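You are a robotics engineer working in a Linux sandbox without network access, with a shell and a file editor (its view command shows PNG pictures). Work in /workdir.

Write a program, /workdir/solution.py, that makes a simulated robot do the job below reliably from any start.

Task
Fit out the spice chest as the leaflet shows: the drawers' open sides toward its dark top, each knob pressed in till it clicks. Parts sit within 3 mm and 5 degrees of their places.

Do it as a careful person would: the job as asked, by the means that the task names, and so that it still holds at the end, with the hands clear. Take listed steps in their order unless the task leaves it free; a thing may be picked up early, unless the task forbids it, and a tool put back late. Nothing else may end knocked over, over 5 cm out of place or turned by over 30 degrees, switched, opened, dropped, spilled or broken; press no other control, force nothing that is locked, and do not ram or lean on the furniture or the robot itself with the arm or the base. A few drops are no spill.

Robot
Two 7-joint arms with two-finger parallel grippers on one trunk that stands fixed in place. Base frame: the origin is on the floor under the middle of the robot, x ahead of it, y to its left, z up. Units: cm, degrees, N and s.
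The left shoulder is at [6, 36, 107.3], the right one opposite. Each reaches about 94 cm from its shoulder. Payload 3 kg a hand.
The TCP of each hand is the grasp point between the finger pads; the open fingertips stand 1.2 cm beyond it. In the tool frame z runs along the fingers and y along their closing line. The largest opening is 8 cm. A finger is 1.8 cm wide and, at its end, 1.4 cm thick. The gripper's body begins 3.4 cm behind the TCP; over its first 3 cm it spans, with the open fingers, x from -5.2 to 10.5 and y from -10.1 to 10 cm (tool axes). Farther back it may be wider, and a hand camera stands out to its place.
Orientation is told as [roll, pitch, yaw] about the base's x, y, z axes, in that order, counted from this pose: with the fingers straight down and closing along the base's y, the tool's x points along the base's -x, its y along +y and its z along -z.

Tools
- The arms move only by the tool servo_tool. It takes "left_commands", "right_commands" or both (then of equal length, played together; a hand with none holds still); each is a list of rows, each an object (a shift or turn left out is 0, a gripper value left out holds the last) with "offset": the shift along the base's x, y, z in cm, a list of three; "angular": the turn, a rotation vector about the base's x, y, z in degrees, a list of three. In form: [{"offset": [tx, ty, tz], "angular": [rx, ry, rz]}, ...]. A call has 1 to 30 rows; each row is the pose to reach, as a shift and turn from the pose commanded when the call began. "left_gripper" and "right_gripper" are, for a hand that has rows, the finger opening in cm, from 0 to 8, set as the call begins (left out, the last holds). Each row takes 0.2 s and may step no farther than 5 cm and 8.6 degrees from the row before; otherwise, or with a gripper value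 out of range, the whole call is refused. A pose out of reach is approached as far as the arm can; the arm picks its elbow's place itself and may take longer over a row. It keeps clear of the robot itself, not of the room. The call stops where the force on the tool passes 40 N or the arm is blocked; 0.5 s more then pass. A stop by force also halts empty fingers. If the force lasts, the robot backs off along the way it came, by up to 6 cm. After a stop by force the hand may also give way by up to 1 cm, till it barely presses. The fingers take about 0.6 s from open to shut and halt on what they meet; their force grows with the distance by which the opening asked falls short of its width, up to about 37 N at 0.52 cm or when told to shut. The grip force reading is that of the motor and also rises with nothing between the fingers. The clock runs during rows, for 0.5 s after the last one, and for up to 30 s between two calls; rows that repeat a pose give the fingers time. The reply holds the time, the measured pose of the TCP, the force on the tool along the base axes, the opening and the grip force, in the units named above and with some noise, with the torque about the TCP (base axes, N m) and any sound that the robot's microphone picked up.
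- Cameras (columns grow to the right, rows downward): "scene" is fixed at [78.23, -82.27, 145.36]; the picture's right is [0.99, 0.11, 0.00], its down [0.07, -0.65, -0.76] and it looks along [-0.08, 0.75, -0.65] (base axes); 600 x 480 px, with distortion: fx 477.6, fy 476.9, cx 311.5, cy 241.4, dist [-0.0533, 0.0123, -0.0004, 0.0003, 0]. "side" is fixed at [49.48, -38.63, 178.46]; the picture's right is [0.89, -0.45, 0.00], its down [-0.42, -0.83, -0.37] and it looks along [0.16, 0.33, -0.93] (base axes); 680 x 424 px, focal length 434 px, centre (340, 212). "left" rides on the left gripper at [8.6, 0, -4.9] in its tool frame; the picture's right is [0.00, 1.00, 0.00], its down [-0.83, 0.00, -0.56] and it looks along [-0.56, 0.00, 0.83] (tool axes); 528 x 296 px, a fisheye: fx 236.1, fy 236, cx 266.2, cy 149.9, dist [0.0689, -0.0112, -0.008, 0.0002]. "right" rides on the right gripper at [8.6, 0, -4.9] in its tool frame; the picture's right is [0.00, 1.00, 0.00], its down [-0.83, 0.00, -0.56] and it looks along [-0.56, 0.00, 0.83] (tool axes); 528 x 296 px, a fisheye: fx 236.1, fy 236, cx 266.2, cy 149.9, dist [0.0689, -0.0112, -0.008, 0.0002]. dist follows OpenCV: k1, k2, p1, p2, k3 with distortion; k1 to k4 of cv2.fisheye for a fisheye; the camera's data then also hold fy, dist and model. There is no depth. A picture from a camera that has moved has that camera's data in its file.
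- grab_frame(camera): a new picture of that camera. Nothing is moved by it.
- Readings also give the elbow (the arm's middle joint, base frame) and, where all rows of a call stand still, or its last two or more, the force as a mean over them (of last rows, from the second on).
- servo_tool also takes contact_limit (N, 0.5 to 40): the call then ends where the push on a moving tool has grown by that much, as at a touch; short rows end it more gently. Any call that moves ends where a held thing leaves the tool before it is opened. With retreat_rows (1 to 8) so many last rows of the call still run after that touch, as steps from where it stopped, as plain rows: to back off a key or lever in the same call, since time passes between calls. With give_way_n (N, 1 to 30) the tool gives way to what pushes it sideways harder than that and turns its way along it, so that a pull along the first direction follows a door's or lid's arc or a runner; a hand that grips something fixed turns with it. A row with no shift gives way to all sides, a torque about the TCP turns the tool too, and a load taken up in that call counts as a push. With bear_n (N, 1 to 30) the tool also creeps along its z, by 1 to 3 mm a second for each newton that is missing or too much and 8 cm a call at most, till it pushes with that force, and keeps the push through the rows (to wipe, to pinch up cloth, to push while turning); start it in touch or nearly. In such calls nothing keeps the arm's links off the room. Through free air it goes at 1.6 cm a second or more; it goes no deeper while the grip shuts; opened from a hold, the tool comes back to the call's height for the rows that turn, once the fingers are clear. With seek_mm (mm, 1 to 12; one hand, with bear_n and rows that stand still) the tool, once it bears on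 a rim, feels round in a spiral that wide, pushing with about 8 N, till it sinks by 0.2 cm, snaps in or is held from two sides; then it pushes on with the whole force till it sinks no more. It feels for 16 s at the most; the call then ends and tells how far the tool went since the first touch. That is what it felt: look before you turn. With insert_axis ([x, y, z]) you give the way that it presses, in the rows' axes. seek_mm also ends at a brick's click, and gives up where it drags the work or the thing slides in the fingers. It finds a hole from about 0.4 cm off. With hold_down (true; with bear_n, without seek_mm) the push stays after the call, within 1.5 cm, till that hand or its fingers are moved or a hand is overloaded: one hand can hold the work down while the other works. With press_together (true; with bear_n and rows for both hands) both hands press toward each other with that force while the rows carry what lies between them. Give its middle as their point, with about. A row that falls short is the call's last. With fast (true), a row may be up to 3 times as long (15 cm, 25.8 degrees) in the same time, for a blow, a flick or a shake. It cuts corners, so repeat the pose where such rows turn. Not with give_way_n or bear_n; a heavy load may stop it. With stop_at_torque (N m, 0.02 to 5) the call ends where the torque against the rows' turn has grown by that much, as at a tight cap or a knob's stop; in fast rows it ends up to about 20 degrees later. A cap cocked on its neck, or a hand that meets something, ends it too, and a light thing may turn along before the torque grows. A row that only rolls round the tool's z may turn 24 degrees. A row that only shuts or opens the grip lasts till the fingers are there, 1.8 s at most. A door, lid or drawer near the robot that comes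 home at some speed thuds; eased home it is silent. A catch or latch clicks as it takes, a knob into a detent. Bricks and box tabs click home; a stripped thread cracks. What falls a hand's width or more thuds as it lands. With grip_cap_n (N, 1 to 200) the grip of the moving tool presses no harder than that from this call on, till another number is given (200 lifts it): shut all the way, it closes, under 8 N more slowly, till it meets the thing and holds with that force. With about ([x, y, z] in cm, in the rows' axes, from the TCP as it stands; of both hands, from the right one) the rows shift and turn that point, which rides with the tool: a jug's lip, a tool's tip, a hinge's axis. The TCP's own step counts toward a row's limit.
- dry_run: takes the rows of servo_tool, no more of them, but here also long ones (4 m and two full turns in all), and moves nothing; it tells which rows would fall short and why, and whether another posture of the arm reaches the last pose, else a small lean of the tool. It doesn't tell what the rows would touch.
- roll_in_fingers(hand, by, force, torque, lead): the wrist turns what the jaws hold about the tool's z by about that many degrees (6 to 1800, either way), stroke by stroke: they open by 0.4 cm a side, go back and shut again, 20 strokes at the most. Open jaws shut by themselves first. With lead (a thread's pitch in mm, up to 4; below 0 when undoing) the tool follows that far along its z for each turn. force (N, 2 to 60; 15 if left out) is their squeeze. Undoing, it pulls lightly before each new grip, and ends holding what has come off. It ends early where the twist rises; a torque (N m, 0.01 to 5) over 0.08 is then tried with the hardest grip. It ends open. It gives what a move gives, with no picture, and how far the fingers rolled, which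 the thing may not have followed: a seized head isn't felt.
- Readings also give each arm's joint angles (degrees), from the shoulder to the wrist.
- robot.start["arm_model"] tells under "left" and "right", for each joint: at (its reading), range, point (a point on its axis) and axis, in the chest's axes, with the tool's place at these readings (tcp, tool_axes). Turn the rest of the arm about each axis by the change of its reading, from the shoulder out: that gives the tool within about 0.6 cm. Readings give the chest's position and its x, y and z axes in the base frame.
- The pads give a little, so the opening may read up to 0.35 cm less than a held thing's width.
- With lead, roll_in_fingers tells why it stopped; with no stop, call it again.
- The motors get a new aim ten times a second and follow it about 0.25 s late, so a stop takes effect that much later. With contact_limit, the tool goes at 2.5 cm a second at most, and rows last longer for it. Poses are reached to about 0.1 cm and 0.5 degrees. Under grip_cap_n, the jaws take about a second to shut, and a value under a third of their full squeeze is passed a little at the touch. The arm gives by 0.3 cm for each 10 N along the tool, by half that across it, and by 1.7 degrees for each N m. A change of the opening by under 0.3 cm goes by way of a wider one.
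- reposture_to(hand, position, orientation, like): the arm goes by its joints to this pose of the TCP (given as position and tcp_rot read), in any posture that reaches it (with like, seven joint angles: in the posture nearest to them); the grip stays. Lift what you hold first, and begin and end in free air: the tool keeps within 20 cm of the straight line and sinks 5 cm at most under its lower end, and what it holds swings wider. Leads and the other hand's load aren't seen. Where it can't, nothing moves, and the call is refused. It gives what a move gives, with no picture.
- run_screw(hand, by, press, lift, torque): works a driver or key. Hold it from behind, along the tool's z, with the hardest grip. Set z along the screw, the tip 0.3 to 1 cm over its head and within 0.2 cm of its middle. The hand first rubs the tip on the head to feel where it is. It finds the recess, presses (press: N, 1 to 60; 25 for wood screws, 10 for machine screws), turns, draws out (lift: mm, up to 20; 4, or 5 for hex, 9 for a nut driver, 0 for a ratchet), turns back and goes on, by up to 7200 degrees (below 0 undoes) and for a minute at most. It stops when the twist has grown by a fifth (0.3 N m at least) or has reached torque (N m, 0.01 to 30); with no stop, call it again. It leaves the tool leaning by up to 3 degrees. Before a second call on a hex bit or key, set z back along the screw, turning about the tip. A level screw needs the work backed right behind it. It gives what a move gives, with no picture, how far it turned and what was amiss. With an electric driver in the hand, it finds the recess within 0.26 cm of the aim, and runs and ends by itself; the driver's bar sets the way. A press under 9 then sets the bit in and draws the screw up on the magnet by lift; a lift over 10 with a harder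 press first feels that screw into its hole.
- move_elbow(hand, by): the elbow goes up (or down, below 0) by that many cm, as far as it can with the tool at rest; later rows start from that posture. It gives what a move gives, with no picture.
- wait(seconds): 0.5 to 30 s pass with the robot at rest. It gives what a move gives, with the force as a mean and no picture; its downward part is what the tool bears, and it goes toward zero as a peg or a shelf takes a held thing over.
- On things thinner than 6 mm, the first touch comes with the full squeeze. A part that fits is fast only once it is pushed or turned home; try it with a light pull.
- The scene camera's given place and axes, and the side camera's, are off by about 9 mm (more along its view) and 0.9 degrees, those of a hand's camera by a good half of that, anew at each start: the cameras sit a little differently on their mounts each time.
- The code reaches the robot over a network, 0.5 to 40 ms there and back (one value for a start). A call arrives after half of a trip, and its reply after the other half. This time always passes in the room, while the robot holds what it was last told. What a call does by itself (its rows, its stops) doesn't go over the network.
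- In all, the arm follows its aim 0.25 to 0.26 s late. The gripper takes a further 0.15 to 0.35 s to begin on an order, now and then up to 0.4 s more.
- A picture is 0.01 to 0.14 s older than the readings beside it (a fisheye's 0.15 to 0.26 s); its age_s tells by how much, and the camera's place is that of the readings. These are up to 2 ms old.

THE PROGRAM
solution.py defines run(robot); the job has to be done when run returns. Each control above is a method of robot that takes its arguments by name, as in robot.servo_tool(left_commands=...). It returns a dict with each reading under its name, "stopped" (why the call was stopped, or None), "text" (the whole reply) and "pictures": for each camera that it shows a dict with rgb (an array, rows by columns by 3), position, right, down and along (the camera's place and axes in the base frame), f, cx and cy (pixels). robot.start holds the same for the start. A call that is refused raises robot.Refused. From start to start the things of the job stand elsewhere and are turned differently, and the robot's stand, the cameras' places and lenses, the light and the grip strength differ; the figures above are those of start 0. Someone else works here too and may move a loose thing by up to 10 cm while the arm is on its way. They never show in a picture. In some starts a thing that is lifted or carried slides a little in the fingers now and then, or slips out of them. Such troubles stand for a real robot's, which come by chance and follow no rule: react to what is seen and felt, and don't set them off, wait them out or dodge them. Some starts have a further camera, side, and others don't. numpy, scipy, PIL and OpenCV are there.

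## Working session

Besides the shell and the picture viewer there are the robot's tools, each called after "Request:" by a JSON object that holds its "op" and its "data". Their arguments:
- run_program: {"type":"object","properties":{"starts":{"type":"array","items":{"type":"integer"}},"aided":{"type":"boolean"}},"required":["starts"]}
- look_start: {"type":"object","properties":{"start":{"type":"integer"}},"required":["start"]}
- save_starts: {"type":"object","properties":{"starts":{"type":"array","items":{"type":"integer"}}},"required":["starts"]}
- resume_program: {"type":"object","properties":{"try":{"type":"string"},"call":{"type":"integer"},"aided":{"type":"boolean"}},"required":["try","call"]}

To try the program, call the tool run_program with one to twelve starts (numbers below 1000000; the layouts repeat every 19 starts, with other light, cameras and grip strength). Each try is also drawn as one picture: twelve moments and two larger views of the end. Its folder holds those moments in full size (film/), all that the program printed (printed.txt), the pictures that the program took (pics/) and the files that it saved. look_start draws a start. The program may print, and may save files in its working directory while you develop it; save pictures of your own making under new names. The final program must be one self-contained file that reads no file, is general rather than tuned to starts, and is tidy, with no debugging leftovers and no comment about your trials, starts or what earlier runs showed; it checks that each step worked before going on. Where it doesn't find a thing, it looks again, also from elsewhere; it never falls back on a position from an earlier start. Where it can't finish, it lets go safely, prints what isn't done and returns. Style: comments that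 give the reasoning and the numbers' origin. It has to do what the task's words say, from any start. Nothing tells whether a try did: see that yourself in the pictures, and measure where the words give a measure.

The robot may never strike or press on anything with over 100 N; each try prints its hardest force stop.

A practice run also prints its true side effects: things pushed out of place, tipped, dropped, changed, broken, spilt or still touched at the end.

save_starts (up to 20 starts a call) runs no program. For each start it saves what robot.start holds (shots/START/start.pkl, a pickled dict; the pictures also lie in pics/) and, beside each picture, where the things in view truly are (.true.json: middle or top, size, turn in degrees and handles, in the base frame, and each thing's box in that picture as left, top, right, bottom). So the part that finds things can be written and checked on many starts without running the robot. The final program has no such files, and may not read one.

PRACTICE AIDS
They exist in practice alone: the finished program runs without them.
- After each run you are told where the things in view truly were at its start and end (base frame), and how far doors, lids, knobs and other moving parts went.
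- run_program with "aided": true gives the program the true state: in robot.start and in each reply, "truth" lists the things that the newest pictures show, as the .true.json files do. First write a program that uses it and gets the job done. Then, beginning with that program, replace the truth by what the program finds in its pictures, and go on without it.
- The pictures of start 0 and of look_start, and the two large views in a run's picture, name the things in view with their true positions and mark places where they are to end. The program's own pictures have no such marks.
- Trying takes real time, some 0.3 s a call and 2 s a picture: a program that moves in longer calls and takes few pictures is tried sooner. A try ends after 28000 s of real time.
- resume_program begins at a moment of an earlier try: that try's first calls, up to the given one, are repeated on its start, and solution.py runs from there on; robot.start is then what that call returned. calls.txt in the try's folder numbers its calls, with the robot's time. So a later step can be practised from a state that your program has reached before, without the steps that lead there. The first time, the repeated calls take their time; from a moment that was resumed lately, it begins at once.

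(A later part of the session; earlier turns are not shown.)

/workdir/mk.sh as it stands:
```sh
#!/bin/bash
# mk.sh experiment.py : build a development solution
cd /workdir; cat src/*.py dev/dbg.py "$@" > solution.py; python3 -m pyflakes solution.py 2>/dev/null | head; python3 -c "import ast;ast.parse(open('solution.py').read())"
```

```bash
cd /workdir && cat src/30_vision.py src/45_fallen.py
```

```text
# ---------------------------------------------------------------------------------------------
# Measuring: a shape's edges are laid over the hand cameras' pictures and drawn onto the edges
# found there.
# ---------------------------------------------------------------------------------------------
MOUNT_ERROR = np.array([0.5, 0.5, 1.0, 0.6, 0.6, 0.6])  # as stated for the hand cameras: most along the view
SHAKE = np.array([0.02, 0.02, 0.02, 0.03, 0.03, 0.03])  # of one picture against its readings
PIXEL_NOISE = 1.0  # neighbouring points of an edge err together, so each counts for little


class Camera:
    """What is learnt about a hand camera: how far it sits from its stated place, and the colour
    that the bench has in its pictures."""

    def __init__(self):
        self.mount, self.bench = np.zeros(6), np.zeros(3, np.float32)


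class View:
    """One picture of a hand camera.  `own` and `other` are both hands' tool poses and openings."""

    def __init__(self, picture, camera, own, other):
        self.image = cv2.GaussianBlur(np.ascontiguousarray(picture['rgb']), (0, 0), 0.5)
        self.stated = np.eye(4)
        axes = np.array([picture['right'], picture['down'], picture['along']]).T
        self.stated[:3, :3] = Rotation.from_matrix(axes).as_matrix()
        self.stated[:3, 3] = picture['position']
        self.focal = np.array([picture['f'], picture['fy']])
        self.centre = np.array([picture['cx'], picture['cy']])
        self.lens = np.r_[np.array(picture['dist'])[::-1], 1.0]
        self.camera, self.shake, self.slack = camera, np.zeros(6), SHAKE
        margin = [[-0.3, 0, -0.3], [0.3, 0, 0.3]]
        self.tool, self.fingers = own[0], hand_boxes(own[1])[FINGERS] + margin
        self.other_tool, self.other_hand = other[0], hand_boxes(other[1]) + margin
        self.update()

    def update(self):
        error = self.camera.mount + self.shake
        self.pose = self.stated @ pose(error[:3], error[3:])
        self.eye = self.pose[:3, 3]

    def pixels_of_local(self, points):
        off_axis = np.hypot(points[..., 0], points[..., 1]) + 1e-9
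        angle = np.minimum(np.arctan2(off_axis, points[..., 2]), 1.5)
        scale = angle * np.polyval(self.lens, angle ** 2) / off_axis
        return points[..., :2] * scale[..., None] * self.focal + self.centre

    def pixels(self, points):
        return self.pixels_of_local(to_local(self.pose, points))

    def covers(self, points, pixels):
        """Which points lie in the picture's round field and are not hidden by a hand."""
        height, width = self.image.shape[:2]
        inside = ((pixels > 4) & (pixels < [width - 5, height - 5])).all(axis=1)
        inside &= np.linalg.norm(pixels - self.centre, axis=1) < 0.49 * width
        low = np.flatnonzero(inside & (pixels[:, 1] > 0.6 * height))
        inside[low] = ~behind(self.fingers, to_local(self.tool, self.eye), to_local(self.tool, points[low]))
        toward = self.other_tool[:3, 3] - self.eye
        if toward @ toward < 45 ** 2:
            near = np.flatnonzero(inside & (unit(points - self.eye) @ unit(toward) > 0.75))
            inside[near] = ~behind(self.other_hand, to_local(self.other_tool, self.eye),
                                   to_local(self.other_tool, points[near]))
        return inside

    def hidden(self, points, things):
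        """Which points one of the things hides."""
        result = np.zeros(len(points), bool)
        rays = unit(points - self.eye)
        for thing in things:
            toward = thing.middle - self.eye
            near = np.flatnonzero(toward @ toward - (rays @ toward) ** 2 < thing.radius ** 2)
            if len(near):
                result[near] |= behind(thing.shape.boxes, to_local(thing.pose, self.eye),
                                       to_local(thing.pose, points[near]))
        return result

    def colours(self, pixels):
        return cv2.remap(self.image, pixels.astype(np.float32), None, cv2.INTER_LINEAR).astype(np.float32)

    def tints(self, pixels):
        """Log colours against the bench's, which takes out exposure and colour cast."""
        return np.log(self.colours(pixels) + 4) - self.camera.bench


class Trace:
    """The edge points of one thing that one view should show."""

    def __init__(self, view, thing, scene):
        self.view, self.thing = view, thing
        points, tangents = thing.shape.edges(to_local(thing.pose, view.eye))
        world = to_world(thing.pose, points)
        pixels = view.pixels(world)
        shows = view.covers(world, pixels)
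        shows[shows] = ~view.hidden(world[shows], [other for other in scene if other is not thing])
        points, pixels = points[shows], pixels[shows]
        along = (view.pixels(to_world(thing.pose, points + 0.01 * tangents[shows])) - pixels) / 0.01
        normals = unit(along)[:, ::-1] * [1, -1]
        # Two parallel edges under 2.5 pixels apart blur into one, which lies at neither.
        clear = np.ones(len(points), bool)
        if len(points):
            first, second = cKDTree(pixels).query_pairs(5, output_type='ndarray').T
            gap = np.abs(((pixels[first] - pixels[second]) * normals[first]).sum(axis=1))
            merged = (np.abs((normals[first] * normals[second]).sum(axis=1)) > 0.95) & (gap > 0.9) & (gap < 2.5)
            clear[first[merged]] = clear[second[merged]] = False
        self.points, self.normals = points[clear], normals[clear]
        self.target = self.weight = None

    def linearise(self, frame):
        """The points' pixels, and how they move across their edges with the camera, and with the
        thing as it moves along and about the axes of `frame`."""
        view, world = self.view, to_world(self.thing.pose, self.points)
        local = to_local(view.pose, world)
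        pixels = view.pixels_of_local(local)
        slope = np.stack([((view.pixels_of_local(local + step) - pixels) * self.normals).sum(axis=1) / 1e-3
                          for step in np.eye(3) * 1e-3], axis=1)
        own = slope @ view.pose[:3, :3].T @ frame[:3, :3]
        by_thing = np.hstack([own, np.radians(np.cross(to_local(frame, world), own))])
        by_camera = -np.hstack([slope, np.radians(np.cross(local, slope))])
        return pixels, by_thing, by_camera

    def contrast(self, pixels, reach):
        """Relative contrast across each edge, every half pixel from -reach to reach."""
        steps = np.arange(-reach - 0.5, reach + 0.6, 0.5)
        line = pixels[:, None] + steps[:, None] * self.normals[:, None]
        along = self.normals[:, None, ::-1] * [1, -1]
        colours = sum(self.view.colours(line + k * along) for k in (-1, 0, 1)) / 3
        change = colours[:, 2:] - colours[:, :-2]
        # A change of hue counts double: shadows and grain change only the brightness.
        shade = unit(colours[:, 1:-1] + 5)
        bright = (change * shade).sum(axis=2)
        hue = np.maximum((change ** 2).sum(axis=2) - bright ** 2, 0)
        return steps[1:-1], np.sqrt(bright ** 2 + 4 * hue) / (colours[:, 1:-1].mean(axis=2) + 25)

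    def snap(self, spread):
        """Pick, for each point, the best edge of the picture within about `spread` pixels."""
        pixels = self.view.pixels(to_world(self.thing.pose, self.points))
        steps, contrast = self.contrast(pixels, np.ceil(2 * spread + 1))
        middle = contrast[:, 1:-1]
        peak = (middle >= contrast[:, :-2]) & (middle > contrast[:, 2:])
        merit = peak * np.minimum(middle, 0.35) * np.exp(-0.5 * (steps[1:-1] / spread) ** 2)
        rows, best = np.arange(len(pixels)), merit.argmax(axis=1)
        before, at, after = (contrast[rows, best + k] for k in range(3))
        found = merit.max(axis=1) > 0
        self.offset = found * (steps[best + 1] + 0.25 * (before - after) / np.minimum(before - 2 * at + after, -1e-6))
        self.weight = found * np.clip((at - 0.05) / 0.15, 0, 1)  # grain and noise stay under 0.05
        self.target = (pixels * self.normals).sum(axis=1) + self.offset


def traces_of(things, views, scene):
    traces = [Trace(view, thing, scene) for thing in things for view in views]
    return [trace for trace in traces if len(trace.points) >= 6]


class Freedom:
    """How far a fit may move a thing: standard errors along and about the axes of a frame."""

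    def __init__(self, thing, frame, spread):
        self.thing, self.spread = thing, np.maximum(spread, 1e-3)
        self.anchor, self.local = frame.copy(), inverse(thing.pose) @ frame

    @property
    def frame(self):
        return self.thing.pose @ self.local

    def moved(self):
        change = inverse(self.anchor) @ self.frame
        return np.r_[change[:3, 3], turn_between(np.eye(4), change)]

    def move(self, step):
        self.thing.pose = rigid(self.frame @ pose(step[:3], step[3:]) @ inverse(self.local))


def sliding(thing, shift=3.0, turn=20.0):
    return Freedom(thing, pose(thing.middle), [shift, shift, 0, 0, 0, turn])


def tumbling(thing, shift=1.0, turn=10.0):
    return Freedom(thing, pose(thing.middle), [shift] * 3 + [turn] * 3)


def adjust(traces, freedoms, tolerance, calibrate):
    """Robust least squares on the snapped traces.  With `calibrate`, the cameras' mounts are
    fitted as well."""
    views = list({trace.view for trace in traces})
    cameras = list({view.camera for view in views}) if calibrate else []
    freedom_of = {freedom.thing: freedom for freedom in freedoms}
    columns = {item: 6 * k + np.arange(6) for k, item in enumerate(list(freedom_of) + views + cameras)}
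    sigma = np.concatenate([freedom.spread for freedom in freedoms] + [view.slack for view in views]
                           + [MOUNT_ERROR] * len(cameras))
    for _ in range(3):
        state = np.concatenate([freedom.moved() for freedom in freedoms] + [view.shake for view in views]
                               + [camera.mount for camera in cameras])
        normal, pull = np.diag(sigma ** -2.0), -state / sigma ** 2
        for trace in traces:
            pixels, by_thing, by_camera = trace.linearise(freedom_of[trace.thing].frame)
            miss = trace.target - (pixels * trace.normals).sum(axis=1)
            weight = trace.weight / (1 + (miss / tolerance) ** 2) / PIXEL_NOISE ** 2
            index, slopes = [columns[trace.thing], columns[trace.view]], [by_thing, by_camera]
            if calibrate:
                index, slopes = index + [columns[trace.view.camera]], slopes + [by_camera]
            index, slopes = np.concatenate(index), np.hstack(slopes)
            normal[np.ix_(index, index)] += slopes.T @ (slopes * weight[:, None])
            pull[index] += slopes.T @ (miss * weight)
        step = np.linalg.solve(normal, pull)
        for freedom in freedoms:
            freedom.move(step[columns[freedom.thing]])
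        for camera in cameras:
            camera.mount += step[columns[camera]]
        for view in views:
            view.shake += step[columns[view]]
            view.update()


def fit(freedoms, views, scene, spreads=(3, 2, 1.2, 1.0), calibrate=False):
    """Draw things onto the edges found within ever fewer pixels."""
    for spread in spreads:
        traces = traces_of([freedom.thing for freedom in freedoms], views, scene)
        for trace in traces:
            trace.snap(spread)
        if traces:
            adjust(traces, freedoms, 0.4 * spread, calibrate)


def support(thing, views, scene):
    """The share of the thing's expected edge points that the views show, and their number."""
    traces = traces_of([thing], views, scene)
    for trace in traces:
        trace.snap(1.2)
    count = sum(len(trace.points) for trace in traces)
    found = sum((trace.weight * (np.abs(trace.offset) < 0.9)).sum() for trace in traces)
    return found / max(count, 1), count


def align(freedom, views, scene, spans, steps=6):
    """Try shifts and turns of up to `spans`, and keep the one that puts most edge points on
    contrast.  Unlike fit(), this is not caught by a neighbouring edge."""
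    axes = np.flatnonzero(spans)
    spans = np.array(spans)[axes]
    trials = np.array(list(itertools.product(np.linspace(-1, 1, 2 * steps + 1), repeat=len(axes))), np.float32)
    nearness = 1 - 0.06 * np.linalg.norm(trials, axis=1)  # of two equal matches, take the nearer
    trials, score = trials * spans.astype(np.float32), np.full(len(trials), 1e-3)
    for trace in traces_of([freedom.thing], views, scene):
        keep = slice(None, None, 1 + len(trace.points) // 150)
        trace.points, trace.normals = trace.points[keep], trace.normals[keep]
        pixels, by_thing, _ = trace.linearise(freedom.frame)
        slopes = by_thing[:, axes].astype(np.float32)
        offsets, contrast = trace.contrast(pixels, int(min(40, (np.abs(slopes) @ spans).max() + 2)))
        grid = np.median(np.abs(slopes * spans / steps).max(axis=1))  # pixels from one trial to the next
        contrast = ndimage.gaussian_filter1d(np.clip(contrast - 0.04, 0, 0.3), max(1.0, 0.8 * grid), axis=1)
        index = np.clip(np.rint(2 * (slopes @ trials.T - offsets[0])).astype(np.int32), 0, len(offsets) - 1)
        score += np.take_along_axis(contrast, index, axis=1).sum(axis=0)
    step = np.zeros(6)
    step[axes] = trials[(score * nearness).argmax()]
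    freedom.move(step)


# ---------------------------------------------------------------------------------------------
# Finding a part that has fallen and may lean any way: straight edges that no known thing explains
# are matched between views, and the part's outline is swung round each of them.
# ---------------------------------------------------------------------------------------------
class Sketch:
    """The unexplained straight edges of a view, redrawn without distortion round a place."""

    FOCAL, HALF = 280.0, 270  # pixels; about as fine as the picture, and 44 degrees to each side

    def __init__(self, view, place, known):
        ahead = unit(place - view.eye)
        self.eye, self.axes = view.eye, frame_of(view.eye, unit(np.cross(ahead, [1, 0, 0])), ahead)[:3, :3]
        grid = np.dstack(np.meshgrid(*[np.arange(2 * self.HALF + 1)] * 2))
        tint = view.tints(view.pixels(self.eye + self.rays(grid)))
        ends = [cv2.createLineSegmentDetector().detect(np.clip(128 + 90 * image, 0, 255).astype(np.uint8))[0]
                for image in (tint[..., :2].mean(axis=2), tint[..., 0] - tint[..., 2])]
        ends = np.vstack([found.reshape(-1, 2, 2) for found in ends if found is not None] + [np.empty((0, 2, 2))])
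        ends = ends[np.linalg.norm(ends[:, 1] - ends[:, 0], axis=1) > 9]
        outlines = [np.empty((0, 2, 3))]
        for thing in known:
            points, tangents = thing.shape.edges(to_local(thing.pose, view.eye))
            shows = ~view.hidden(to_world(thing.pose, points), [other for other in known if other is not thing])
            outlines.append(to_world(thing.pose, points[shows, None] + tangents[shows, None] * [[-0.35], [0.35]]))
        self.draw(self.pixels(np.vstack(outlines)))
        along = ends[:, :1] + np.linspace(0.1, 0.9, 7)[:, None] * (ends[:, 1:] - ends[:, :1])
        heading = unit(ends[:, 1:] - ends[:, :1])
        wood = np.max([self.sample(woodiness(tint), along + side * heading[..., ::-1] * [1, -1]) for side in (-2, 2)], axis=0)
        points = (self.eye + 25 * self.rays(along)).reshape(-1, 3)
        new = view.covers(points, view.pixels(points)).reshape(wood.shape) * wood * (self.match(along, heading) < 0.4)
        self.ends = ends[new.mean(axis=1) > 0.35]
        self.draw(self.ends)

    def rays(self, pixels):
        return np.concatenate([(pixels - self.HALF) / self.FOCAL, np.ones(pixels.shape[:-1] + (1,))], axis=-1) @ self.axes.T

    def pixels(self, points):
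        local = (points - self.eye) @ self.axes
        return self.HALF + self.FOCAL * local[..., :2] / np.maximum(local[..., 2:], 1)

    def sample(self, field, pixels):
        index = np.clip(np.rint(pixels), 0, 2 * self.HALF).astype(np.int32)
        return field[index[..., 1], index[..., 0]]

    def draw(self, segments):
        """Keep the segments as a blurred field of twice their directions."""
        field = np.zeros((2 * self.HALF + 1,) * 2 + (2,), np.float32)
        for start, end in np.clip(segments, -9999, 9999):
            doubled = (unit(end - start) @ [1, 1j]) ** 2
            cv2.line(field, *[tuple(map(int, np.rint(point))) for point in (start, end)], (doubled.real, doubled.imag))
        field = 5.5 * cv2.GaussianBlur(field, (0, 0), 2).view(np.complex64)[..., 0]
        self.field = np.pad((field / np.maximum(np.abs(field), 1))[1:-1, 1:-1], 1)

    def match(self, pixels, headings):
        """How well edges with these places and directions agree with the drawn ones, from 0 to 1."""
        doubled = (headings[..., 0] - 1j * headings[..., 1]) ** 2
        found = self.sample(self.field, pixels) * doubled / (np.abs(doubled) + 1e-12)
        return np.maximum(found.real - np.abs(found.imag), 0)

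    def agreement(self, points, directions):
        pixels = self.pixels(points)
        return self.match(pixels, self.pixels(points + 0.1 * directions) - pixels)


def shared_lines(sketches, space, count):
    """The ends of the lines, within a box, that most sketches show."""
    lines = [np.empty((0, 2, 3))]
    for first, second in itertools.combinations(sketches, 2):
        rays = [sketch.rays(sketch.ends) for sketch in (first, second)]
        normals = [unit(np.cross(ray[:, 0], ray[:, 1])) for ray in rays]
        one, two = np.nonzero(np.abs(normals[0] @ normals[1].T) < 0.98)

        def pierce(eye, ray, origin, normal):
            return eye + ray * ((normal @ (origin - eye))[:, None] / np.einsum('nij,nj->ni', ray, normal))[..., None]

        ends = np.hstack([pierce(first.eye, rays[0][one], second.eye, normals[1][two]),
                          pierce(second.eye, rays[1][two], first.eye, normals[0][one])])
        along = np.einsum('nij,nj->ni', ends, unit(ends[:, 1] - ends[:, 0]))
        overlap = np.minimum(along[:, 1], along[:, 2:].max(axis=1)) - np.maximum(along[:, 0], along[:, 2:].min(axis=1))
        ends = np.take_along_axis(ends, np.argsort(along, axis=1)[:, 1:3, None], axis=1)
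        lines.append(ends[(overlap > 1.2) & (overlap < 17) & (depth_in(space[None], ends.mean(axis=1))[:, 0] > 0)])
    lines = np.vstack(lines)
    spans = lines[:, 1:] - lines[:, :1]
    points = lines[:, :1] + np.linspace(0.05, 0.95, 8)[:, None] * spans
    votes = sum((sketch.agreement(points, unit(spans)).mean(axis=1) for sketch in sketches), np.zeros(len(lines)))
    merits = (votes - 1.5) * np.sqrt(np.linalg.norm(spans[:, 0], axis=1))  # any pair gives two votes
    found = []
    while len(found) < count and merits.max(initial=0) > 0:
        start, end = lines[merits.argmax()]
        found.append((start, end))
        merits[np.linalg.norm(np.cross(lines - start, unit(end - start)), axis=2).max(axis=1) < 0.3] = 0
    return found


def fallen_guesses(kind, views, place, front, known, count):
    """The poses of a boxy thing, with one edge on a shared line, that explain most of the sketches."""
    place = np.r_[place[:2], TABLE + 4]
    views = [view for view in views_of(place, views) if view.pose[:3, 2] @ unit(place - view.eye) > 0.7]
    thing, sketches = Thing(kind, np.eye(4)), [Sketch(view, place, known) for view in views[:7]]
    points, directions = [], []
    for axis, signs in itertools.product(range(3), itertools.product((-1, 1), repeat=2)):
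        shares = np.linspace(-1, 1, 2 * int(thing.half[axis] / 0.9) + 1)[1::2]
        points += [np.insert(np.array(signs, float), axis, share) * thing.half for share in shares]
        directions += [np.eye(3)[axis]] * len(shares)
    points, directions = np.array(points), np.array(directions)
    normals = np.sign(points) * (1 - directions)  # of the two faces that meet at each point
    rolls = np.array([pose(turn=(angle, 0, 0)) for angle in range(0, 360, 6)])
    trials = []
    space = box(front + 0.8, 96, *BENCH[:, 1], TABLE - 0.5, TABLE + 17)  # clear of the bench's edge and the leaflet
    for start, end in shared_lines(sketches, space, 30):
        length, along = np.linalg.norm(end - start), unit(end - start)
        across = unit(np.cross(along, np.eye(3)[np.abs(along).argmin()]))
        line = frame_of((start + end) / 2, across, np.cross(along, across))
        for order in itertools.permutations(range(3)):
            half, turn = thing.half[list(order)], np.eye(4)
            turn[:3, :3] = np.eye(3)[list(order)] * np.linalg.det(np.eye(3)[list(order)])
            slack = half[0] - length / 2 + 0.5
            if slack < 0 or half[0] < 1:
                continue
            frames = np.vstack([line @ rolls @ pose((shift, *half[1:])) @ turn for shift in np.arange(-slack, slack + 0.2, 0.4)])
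            frames = frames[frames[:, 2, 3] - np.abs(frames[:, 2, :3]) @ thing.half > TABLE - 0.5]
            axes = frames[:, :3, :3].transpose(0, 2, 1)
            world, score = points @ axes + frames[:, None, :3, 3], np.zeros(len(frames))
            for sketch in sketches:
                eye = np.einsum('nij,nj->ni', axes, sketch.eye - frames[:, :3, 3])
                shows = (normals * (eye[:, None] - points) > 0).any(axis=2)
                score += ((sketch.agreement(world, directions @ axes) - 0.15) * shows).sum(axis=1)
            trials += [(score[k], frames[k]) for k in np.argsort(-score)[:5]]
    guesses = []
    for _, frame in sorted(trials, key=lambda trial: -trial[0]):
        guess = Thing(kind, frame @ pose(-thing.centre))
        if not overlaps(guess, known) and all(cKDTree(other.corners).query(guess.corners)[0].max() > 0.7 for other in guesses):
            guesses.append(guess)
        if len(guesses) == count:
            break
    return [[guess.pose] + [guess.pose @ thing.half_turn(0)] * ('drawer' in kind) for guess in guesses]
```

```bash
cd /workdir && for r in 016_start40 016_start43 016_start46; do echo == $r; grep -E "^>>|MISHAP|INJECT|STOCK" runs/$r/log.txt | sed 's/  */ /g' | cut -c1-150 | head -70; done
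```

```text
== 016_start40
STOCK c(74.9,-0.6,90) wd(58.0,-14.5,86)[-4. 0.] sd(71.9,-42.2,115)[-2. 6.] sd(71.9,-26.4,-43)[-6. 0.] sd(83.3,-26.7,163)[-2. 2.] sd(81.1,-16.3,133)[-1
>> advance lower shelf
>> grasp right wide drawer@[ 58. -14.5 77.6] cost 2.3 w 4.5 at [ 57.97 -14.51 80.4 ] [-0. 0. 86.]
>> put_down right [ 62. -22. 74.]
>> advance lower shelf
>> slide case@[74.9 -0.6 78.1] [-4. 0. 0.]
>> grasp left case@[74.9 -0.6 78.1] cost 0.0 w 2.1 at [66.19 -0.56 80.78] [ -0. 0. -90.]
>> review [71.05 -0.55 78.07]
STOCK c(71.0,-0.5,90) wd(62.0,-22.0,90)[-4. 3.] sd(71.9,-42.2,115)[-2. 6.] sd(71.9,-26.4,-43)[-6. 0.] sd(83.3,-26.7,163)[-2. 2.] sd(81.1,-16.3,132)[-1
>> advance lower shelf
>> slide rest@[83. 24.3 75.2] [-4. 1. 0.]
>> grasp left upper shelf@[83. 24.3 78.2] cost 0.0 w 0.8 at [83.02 24.28 81.1 ] [ 0. -0. -94.]
>> review [79.05 25.27 75.25]
STOCK c(71.0,-0.5,90) wd(62.0,-22.0,90)[-4. 3.] sd(71.9,-42.2,115)[-2. 6.] sd(71.9,-26.4,-43)[-6. 0.] sd(83.3,-26.7,163)[-2. 2.] sd(81.1,-16.3,132)[-1
>> advance lower shelf
>> grasp left lower shelf@[85.1 24.7 78.2] cost 1.5 w 0.8 at [85.15 24.68 81.1 ] [-0. -0. 86.]
>> insert left [-0. -2.7 0.58]
INJECT lower shelf 3 28
!! MISHAP insert the lower shelf slipped out of the fingers [85.12 24.63 77.53]
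>> review [85.12 24.63 77.53]
STOCK c(71.0,-0.5,90) wd(62.0,-22.0,90)[-4. 3.] sd(71.9,-42.2,115)[-2. 6.] sd(71.9,-26.4,-43)[-6. 0.] sd(83.3,-26.7,163)[-2. 2.] sd(81.1,-16.3,132)[-1
>> advance lower shelf
>> uncover lower shelf@[90.1 24.4 75.8] 
>> uncover lower shelf@[90.1 24.4 75.8]
>> drag lower shelf@[90.1 24.4 75.8]
>> review [92.14 20.95 75.76]
STOCK c(71.0,-0.5,90) wd(62.0,-22.0,90)[-4. 3.] sd(71.9,-42.2,115)[-2. 6.] sd(71.9,-26.4,-43)[-6. 0.] sd(83.3,-26.7,163)[-2. 2.] sd(81.1,-16.3,132)[-1
>> advance lower shelf
>> uncover lower shelf@[91.1 23.5 74.4] 
>> uncover lower shelf@[91.1 23.5 74.4]
>> drag lower shelf@[91.1 23.5 74.4]
>> review [92.11 19.67 74.4 ]
STOCK c(71.0,-0.5,90) wd(62.0,-22.0,90)[-4. 3.] sd(71.9,-42.2,115)[-2. 6.] sd(71.9,-26.4,-43)[-6. 0.] sd(83.3,-26.7,163)[-2. 2.] sd(81.1,-16.3,132)[-1
>> advance lower shelf
>> uncover lower shelf@[92. 19.8 74.4] 
>> uncover lower shelf@[92. 19.8 74.4]
>> drag lower shelf@[92. 19.8 74.4]
>> review [92.04 23.79 74.4 ]
STOCK c(71.0,-0.5,90) wd(62.0,-22.0,90)[-4. 3.] sd(71.9,-42.2,115)[-2. 6.] sd(71.9,-26.4,-43)[-6. 0.] sd(83.3,-26.7,163)[-2. 2.] sd(81.1,-16.3,132)[-1
>> advance lower shelf
>> uncover lower shelf@[92.1 23.8 74.4] 
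>> uncover lower shelf@[92.1 23.8 74.4]
>> drag lower shelf@[92.1 23.8 74.4]
>> review [92.06 19.76 74.4 ]
STOCK c(71.0,-0.5,90) wd(62.0,-22.0,90)[-4. 3.] sd(71.9,-42.2,115)[-2. 6.] sd(71.9,-26.4,-43)[-6. 0.] sd(83.3,-26.7,163)[-2. 2.] sd(81.1,-16.3,132)[-1
>> advance lower shelf
>> uncover lower shelf@[92.2 20.3 74.4] 
>> uncover lower shelf@[92.2 20.3 74.4]
>> drag lower shelf@[92.2 20.3 74.4]
>> review [92.19 24.3 74.4 ]
STOCK c(71.0,-0.5,90) wd(62.0,-22.0,90)[-4. 3.] sd(71.9,-42.2,115)[-2. 6.] sd(71.9,-26.4,-43)[-6. 0.] sd(83.3,-26.7,163)[-2. 2.] sd(81.1,-16.3,132)[-1
>> advance lower shelf
>> uncover lower shelf@[92.2 24. 74.4] 
>> uncover lower shelf@[92.2 24. 74.4]
>> drag lower shelf@[92.2 24. 74.4]
>> review [92.24 20.02 74.4 ]
STOCK c(71.0,-0.5,90) wd(62.0,-22.0,90)[-4. 3.] sd(71.9,-42.2,115)[-2. 6.] sd(71.9,-26.4,-43)[-6. 0.] sd(83.3,-26.7,163)[-2. 2.] sd(81.1,-16.3,132)[-1
>> advance lower shelf
>> uncover lower shelf@[92.3 20.3 74.4] 
>> uncover lower shelf@[92.3 20.3 74.4]
>> drag lower shelf@[92.3 20.3 74.4]
>> review [92.29 24.35 74.4 ]
STOCK c(71.0,-0.5,90) wd(62.0,-22.0,90)[-4. 3.] sd(71.9,-42.2,115)[-2. 6.] sd(71.9,-26.4,-43)[-6. 0.] sd(83.3,-26.7,163)[-2. 2.] sd(81.1,-16.3,132)[-1
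>> advance lower shelf
>> uncover lower shelf@[92.3 23.7 74.4] 
>> uncover lower shelf@[92.3 23.7 74.4]
>> drag lower shelf@[92.3 23.7 74.4]
>> review [92.31 19.75 74.4 ]
STOCK c(71.0,-0.5,90) wd(62.0,-22.0,90)[-4. 3.] sd(71.9,-42.2,115)[-2. 6.] sd(71.9,-26.4,-43)[-6. 0.] sd(83.3,-26.7,163)[-2. 2.] sd(81.1,-16.3,132)[-1
>> advance lower shelf
== 016_start43
STOCK c(75.0,-0.5,90) wd(73.0,-38.2,118)[-1. 3.] sd(85.1,-37.5,-176)[0. 6.] sd(64.8,-22.3,31)[-9. 6.] sd(89.0,-24.5,101)[ 0. 11.] sd(75.6,-18.0,12)[-1
>> advance lower shelf
>> grasp right knob@[60.6 3. 75.5] cost 2.9 w 1.8 at [60.52 2.98 76.44] [ 3. -22. 8.]
>> put_down right [ 60. -34. 74.]
>> advance lower shelf
>> slide case@[75. -0.5 78.1] [-3. -1. 0.]
>> grasp left case@[75. -0.5 78.1] cost 0.4 w 2.1 at [66.22 -0.48 80.78] [ -0. -0. -90.]
>> review [72.03 -1.42 78.07]
STOCK c(72.0,-1.5,90) wd(73.0,-38.2,118)[-1. 3.] sd(85.1,-37.5,-176)[0. 6.] sd(64.8,-22.2,30)[-9. 6.] sd(89.0,-24.5,101)[ 0. 11.] sd(75.6,-17.9,12)[-1
>> advance lower shelf
>> slide rest@[80.3 23.3 75.2] [-2. 0. 0.]
>> grasp left upper shelf@[80.3 23.3 78.2] cost 0.0 w 0.8 at [80.32 23.28 81.1 ] [ 0. -0. -87.]
>> review [78.25 23.29 75.25]
STOCK c(72.0,-1.5,90) wd(73.0,-38.2,118)[-1. 3.] sd(85.1,-37.5,-176)[0. 6.] sd(64.8,-22.2,30)[-9. 6.] sd(89.0,-24.5,101)[ 0. 11.] sd(75.6,-17.9,12)[-1
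>> advance lower shelf
>> grasp left lower shelf@[84.5 23.6 78.2] cost 1.5 w 0.8 at [84.5 23.64 81.1 ] [-0. -0. 93.]
>> insert left [ 0. -2.7 0.58]
INJECT lower shelf 3 28
!! MISHAP insert the lower shelf slipped out of the fingers [84.48 23.7 77.52]
>> review [84.48 23.7 77.52]
STOCK c(72.0,-1.5,90) wd(73.0,-38.2,118)[-1. 3.] sd(85.1,-37.5,-176)[0. 6.] sd(64.8,-22.2,30)[-9. 6.] sd(89.0,-24.5,101)[ 0. 11.] sd(75.6,-17.9,12)[-1
>> advance lower shelf
>> grasp left lower shelf@[84.2 22.7 80. ] cost 1.3 w 0.8 at [84.21 22.72 82.89] [ 0. -0. 87.]
>> insert left [ 0. -2.7 0.58]
>> advance upper shelf
>> grasp left upper shelf@[78.4 23.3 78.2] cost 0.0 w 0.8 at [78.4 23.34 81.1 ] [ -0. -0. -87.]
>> insert left [-0. 2.7 0.58]
INJECT upper shelf 3 11
!! MISHAP insert the upper shelf slipped out of the fingers [75.13 14.19 77.53]
>> review [75.13 14.19 77.53]
STOCK c(72.0,-1.5,90) wd(73.0,-38.2,118)[-1. 3.] sd(85.1,-37.5,-176)[0. 6.] sd(64.8,-22.2,30)[-9. 6.] sd(89.0,-24.5,101)[ 0. 11.] sd(75.6,-17.9,12)[-1
>> advance upper shelf
>> uncover upper shelf@[77.7 14.3 76.1] 
>> grasp right small drawer@[ 75.6 -17.9 77.6] cost 1.1 w 4.5 at [ 75.63 -17.93 80.4 ] [-0. -0. 12.]
>> put_down right [ 62. -44. 74.]
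>> advance upper shelf
>> uncover upper shelf@[77.7 14.3 76.1] 
>> slide case@[72. -1.5 78.1] [ 8. -7. 0.]
>> grasp left case@[72. -1.5 78.1] cost 0.8 w 2.1 at [63.29 2.81 80.78] [ -0. -0. -90.]
>> review [80.05 -8.52 78.08]
STOCK c(80.1,-8.5,89) wd(73.0,-38.2,118)[-1. 3.] sd(85.1,-37.5,-176)[0. 6.] sd(64.8,-22.2,31)[-9. 6.] sd(89.0,-24.5,102)[ 0. 14.] sd(62.0,-44.0,-0)[-1
>> advance upper shelf
>> slide case@[80.1 -8.5 78.1] [-7. 3. 0.]
>> grasp left case@[80.1 -8.5 78.1] cost 0.5 w 2.1 at [71.37 -4.23 80.78] [ -0. -0. -91.]
>> review [73.17 -5.49 78.08]
STOCK c(73.2,-5.5,89) wd(73.0,-38.2,118)[-1. 3.] sd(85.1,-37.5,-176)[0. 6.] sd(64.8,-22.2,31)[-9. 9.] sd(89.0,-24.5,102)[ 0. 14.] sd(62.0,-44.0,-0)[-1
>> advance upper shelf
>> uncover upper shelf@[77.7 14.3 76.1] 
>> grasp right small drawer@[ 64.8 -22.2 77.6] cost 1.0 w 4.5 at [ 64.77 -22.21 80.4 ] [-0. 0. 31.]
>> put_down right [ 62. -26. 74.]
>> advance upper shelf
>> uncover upper shelf@[77.7 14.3 76.1] 
>> slide case@[73.2 -5.5 78.1] [ 0. -3. 0.]
>> grasp right case@[73.2 -5.5 78.1] cost 0.0 w 1.2 at [ 73.1 -13.7 80.78] [-0. -0. -1.]
>> review [73.18 -8.52 78.08]
STOCK c(73.1,-8.5,90) wd(73.0,-38.2,118)[-1. 3.] sd(85.1,-37.5,-176)[-1. 6.] sd(62.0,-26.1,-0)[-9. 15.] sd(88.9,-24.5,102)[ 0. 17.] sd(62.0,-44.0,-0)[
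>> advance upper shelf
>> slide case@[73.1 -8.5 78.1] [-1. 1. 0.]
>> grasp left case@[73.1 -8.5 78.1] cost 0.9 w 1.2 at [68.99 -0.27 80.78] [ -0. -0. -180.]
>> review [72.19 -7.59 78.08]
STOCK c(72.2,-7.6,90) wd(73.0,-38.2,118)[-1. 3.] sd(85.1,-37.5,-176)[-2. 6.] sd(62.0,-26.1,-0)[-9. 15.] sd(89.0,-24.5,102)[ 0. 20.] sd(62.0,-44.0,-0)[
>> advance upper shelf
>> uncover upper shelf@[77.7 14.3 76.1] 
>> grasp left divider@[72.1 19.8 78.2] cost 0.7 w 0.6 at [72.13 19.76 81.1 ] [ 0. -0. -87.]
>> put_down left [76. 42. 74.]
>> advance upper shelf
>> uncover upper shelf@[77.7 14.3 76.1] 
>> slide case@[72.2 -7.6 78.1] [ 0. -3. 0.]
>> grasp right case@[72.2 -7.6 78.1] cost 0.0 w 1.2 at [ 72.12 -15.75 80.78] [-0. -0. -0.]
>> review [ 72.18 -10.61 78.08]
== 016_start46
STOCK c(71.9,-3.6,108) wd(62.1,-33.4,-114)[-2. 2.] sd(76.7,-33.5,-149)[-9. 0.] sd(83.2,-23.7,-92)[-7. 0.] sd(73.8,-43.6,-136)[-15. 0.] sd(90.0,-29.2,-
>> advance lower shelf
>> slide rest@[80.6 21.3 75.2] [-3. 0. 0.]
>> grasp left upper shelf@[80.6 21.3 78.2] cost 0.0 w 0.8 at [80.61 21.32 81.1 ] [ 0. -0. -94.]
>> review [77.7 21.43 75.25]
STOCK c(71.9,-3.6,108) wd(62.1,-33.4,-114)[-2. 2.] sd(76.7,-33.5,-149)[-9. 0.] sd(83.2,-23.7,-92)[-7. 0.] sd(73.8,-43.6,-136)[-15. 0.] sd(90.0,-29.2,-
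>> advance lower shelf
>> grasp left lower shelf@[83.7 20.8 78.2] cost 1.5 w 0.8 at [83.75 20.83 81.1 ] [-0. -0. 86.]
>> insert left [ 0. -2.7 0.58]
INJECT lower shelf 3 25
!! MISHAP insert the lower shelf slipped out of the fingers [83.86 21.06 77.56]
>> review [83.86 21.06 77.56]
STOCK c(71.9,-3.6,108) wd(62.1,-33.4,-114)[-2. 2.] sd(76.7,-33.5,-149)[-9. 0.] sd(83.2,-23.7,-92)[-7. 0.] sd(73.8,-43.6,-136)[-15. 0.] sd(90.0,-29.2,-
>> advance lower shelf
>> grasp left lower shelf@[83.5 19.8 80. ] cost 1.3 w 0.8 at [83.47 19.81 82.9 ] [ 0. 0. 81.]
>> insert left [ 0. -2.7 0.58]
>> advance upper shelf
>> grasp left upper shelf@[77.7 21.3 78.2] cost 0.0 w 0.8 at [77.71 21.26 81.1 ] [ 0. -0. -94.]
>> insert left [0. 2.7 0.58]
INJECT upper shelf 5 11
!! MISHAP insert the upper shelf slipped out of the fingers [72.55 5.36 77.53]
>> review [72.55 5.36 77.53]
STOCK c(71.8,-3.5,108) wd(62.1,-33.4,-114)[-2. 2.] sd(76.7,-33.5,-149)[-9. 0.] sd(83.2,-23.7,-92)[-7. 0.] sd(73.8,-43.6,-136)[-15. 0.] sd(90.0,-29.2,-
>> advance upper shelf
>> uncover upper shelf@[73.2 10.2 75.7] 
>> uncover upper shelf@[73.2 10.2 75.7]
>> drag upper shelf@[73.2 10.2 75.7]
!! MISHAP advance no grip gets the upper shelf to its place [73.24 10.22 75.72]
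>> review [73.24 10.22 75.72]
STOCK c(71.8,-3.5,108) wd(62.1,-33.4,-114)[-2. 2.] sd(76.7,-33.5,-149)[-9. 0.] sd(83.2,-23.7,-92)[-8. 0.] sd(73.8,-43.6,-136)[-15. 0.] sd(90.0,-29.2,-
>> advance upper shelf
>> uncover upper shelf@[73.3 10.2 75.7] 
>> uncover upper shelf@[73.3 10.2 75.7]
>> drag upper shelf@[73.3 10.2 75.7]
!! MISHAP advance no grip gets the upper shelf to its place [73.26 10.24 75.72]
>> review [73.26 10.24 75.72]
STOCK c(71.8,-3.5,108) wd(62.1,-33.4,-114)[-2. 2.] sd(76.7,-33.5,-149)[-9. 0.] sd(83.2,-23.7,-92)[-10. 0.] sd(73.8,-43.6,-136)[-15. 0.] sd(90.0,-29.2,
>> advance upper shelf
>> uncover upper shelf@[73.2 10.2 75.7] 
>> uncover upper shelf@[73.2 10.2 75.7]
>> drag upper shelf@[73.2 10.2 75.7]
!! MISHAP advance no grip gets the upper shelf to its place [73.22 10.23 75.72]
>> review [73.22 10.23 75.72]
STOCK c(71.8,-3.5,108) wd(62.1,-33.4,-114)[-2. 2.] sd(76.7,-33.5,-149)[-9. 0.] sd(83.2,-23.7,-92)[-10. 0.] sd(73.8,-43.6,-136)[-15. 0.] sd(90.0,-29.2,
>> advance upper shelf
>> uncover upper shelf@[73.2 10.2 75.7] 
>> uncover upper shelf@[73.2 10.2 75.7]
>> drag upper shelf@[73.2 10.2 75.7]
!! MISHAP advance no grip gets the upper shelf to its place [73.21 10.23 75.72]
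>> review [73.21 10.23 75.72]
STOCK c(71.8,-3.5,108) wd(62.1,-33.4,-114)[-2. 2.] sd(76.7,-33.5,-149)[-9. 0.] sd(83.2,-23.7,-92)[-10. 0.] sd(73.8,-43.6,-136)[-15. 0.] sd(90.0,-29.2,
>> advance upper shelf
>> uncover upper shelf@[73.2 10.2 75.7] 
>> uncover upper shelf@[73.2 10.2 75.7]
>> drag upper shelf@[73.2 10.2 75.7]
!! MISHAP advance no grip gets the upper shelf to its place [73.24 10.23 75.72]
>> review [73.24 10.23 75.72]
STOCK c(71.8,-3.5,108) wd(62.1,-33.4,-114)[-2. 2.] sd(76.7,-33.5,-149)[-9. 0.] sd(83.2,-23.7,-92)[-11. 0.] sd(73.8,-43.6,-136)[-15. 0.] sd(90.0,-29.2,
>> advance upper shelf
>> uncover upper shelf@[73.2 10.2 75.7] 
>> uncover upper shelf@[73.2 10.2 75.7]
>> drag upper shelf@[73.2 10.2 75.7]
!! MISHAP advance no grip gets the upper shelf to its place [73.23 10.25 75.72]
>> review [73.23 10.25 75.72]
STOCK c(71.8,-3.5,108) wd(62.1,-33.4,-114)[-2. 2.] sd(76.7,-33.5,-149)[-9. 0.] sd(83.2,-23.7,-92)[-11. 0.] sd(73.8,-43.6,-136)[-15. 0.] sd(90.0,-29.2,
>> advance upper shelf
>> uncover upper shelf@[73.2 10.2 75.7] 
>> uncover upper shelf@[73.2 10.2 75.7]
>> drag upper shelf@[73.2 10.2 75.7]
!! MISHAP advance no grip gets the upper shelf to its place [73.21 10.22 75.72]
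```

```bash
cd /workdir && cat dev/mock.sh; ./mk.sh; time timeout 570 dev/mock.sh "[0,14]" 2>&1 | cut -c1-260 | tail -20
```

```text
#!/bin/bash
cd /workdir; (python3 dev/mock.py "list($1)[::2]" > tmp/m0.txt 2>&1 & python3 dev/mock.py "list($1)[1::2]" > tmp/m1.txt 2>&1; wait); cat tmp/m0.txt tmp/m1.txt | sort -s -n -k1,1
0 OK cpu26 t473 n210 Rsd >[70,-42] Lsd >[62,40] Rc ~case[-12,0] Lls8° Lus Ld Ld Rsd Rsd Lsd Rsd Rwd Lk Lk Lk8° Lk8° Lk15° 
14 OK cpu25 t405 n184 Lus ~rest[-3,0] Lls8° Lus Ld Ld Rsd Rsd Rsd15°(3.9) Rsd30°x(7.5) Rwd Lk Lk Lk Lk Lk23°(4.1) 
real	0m27.884s
user	0m51.173s
sys	0m1.319s
```

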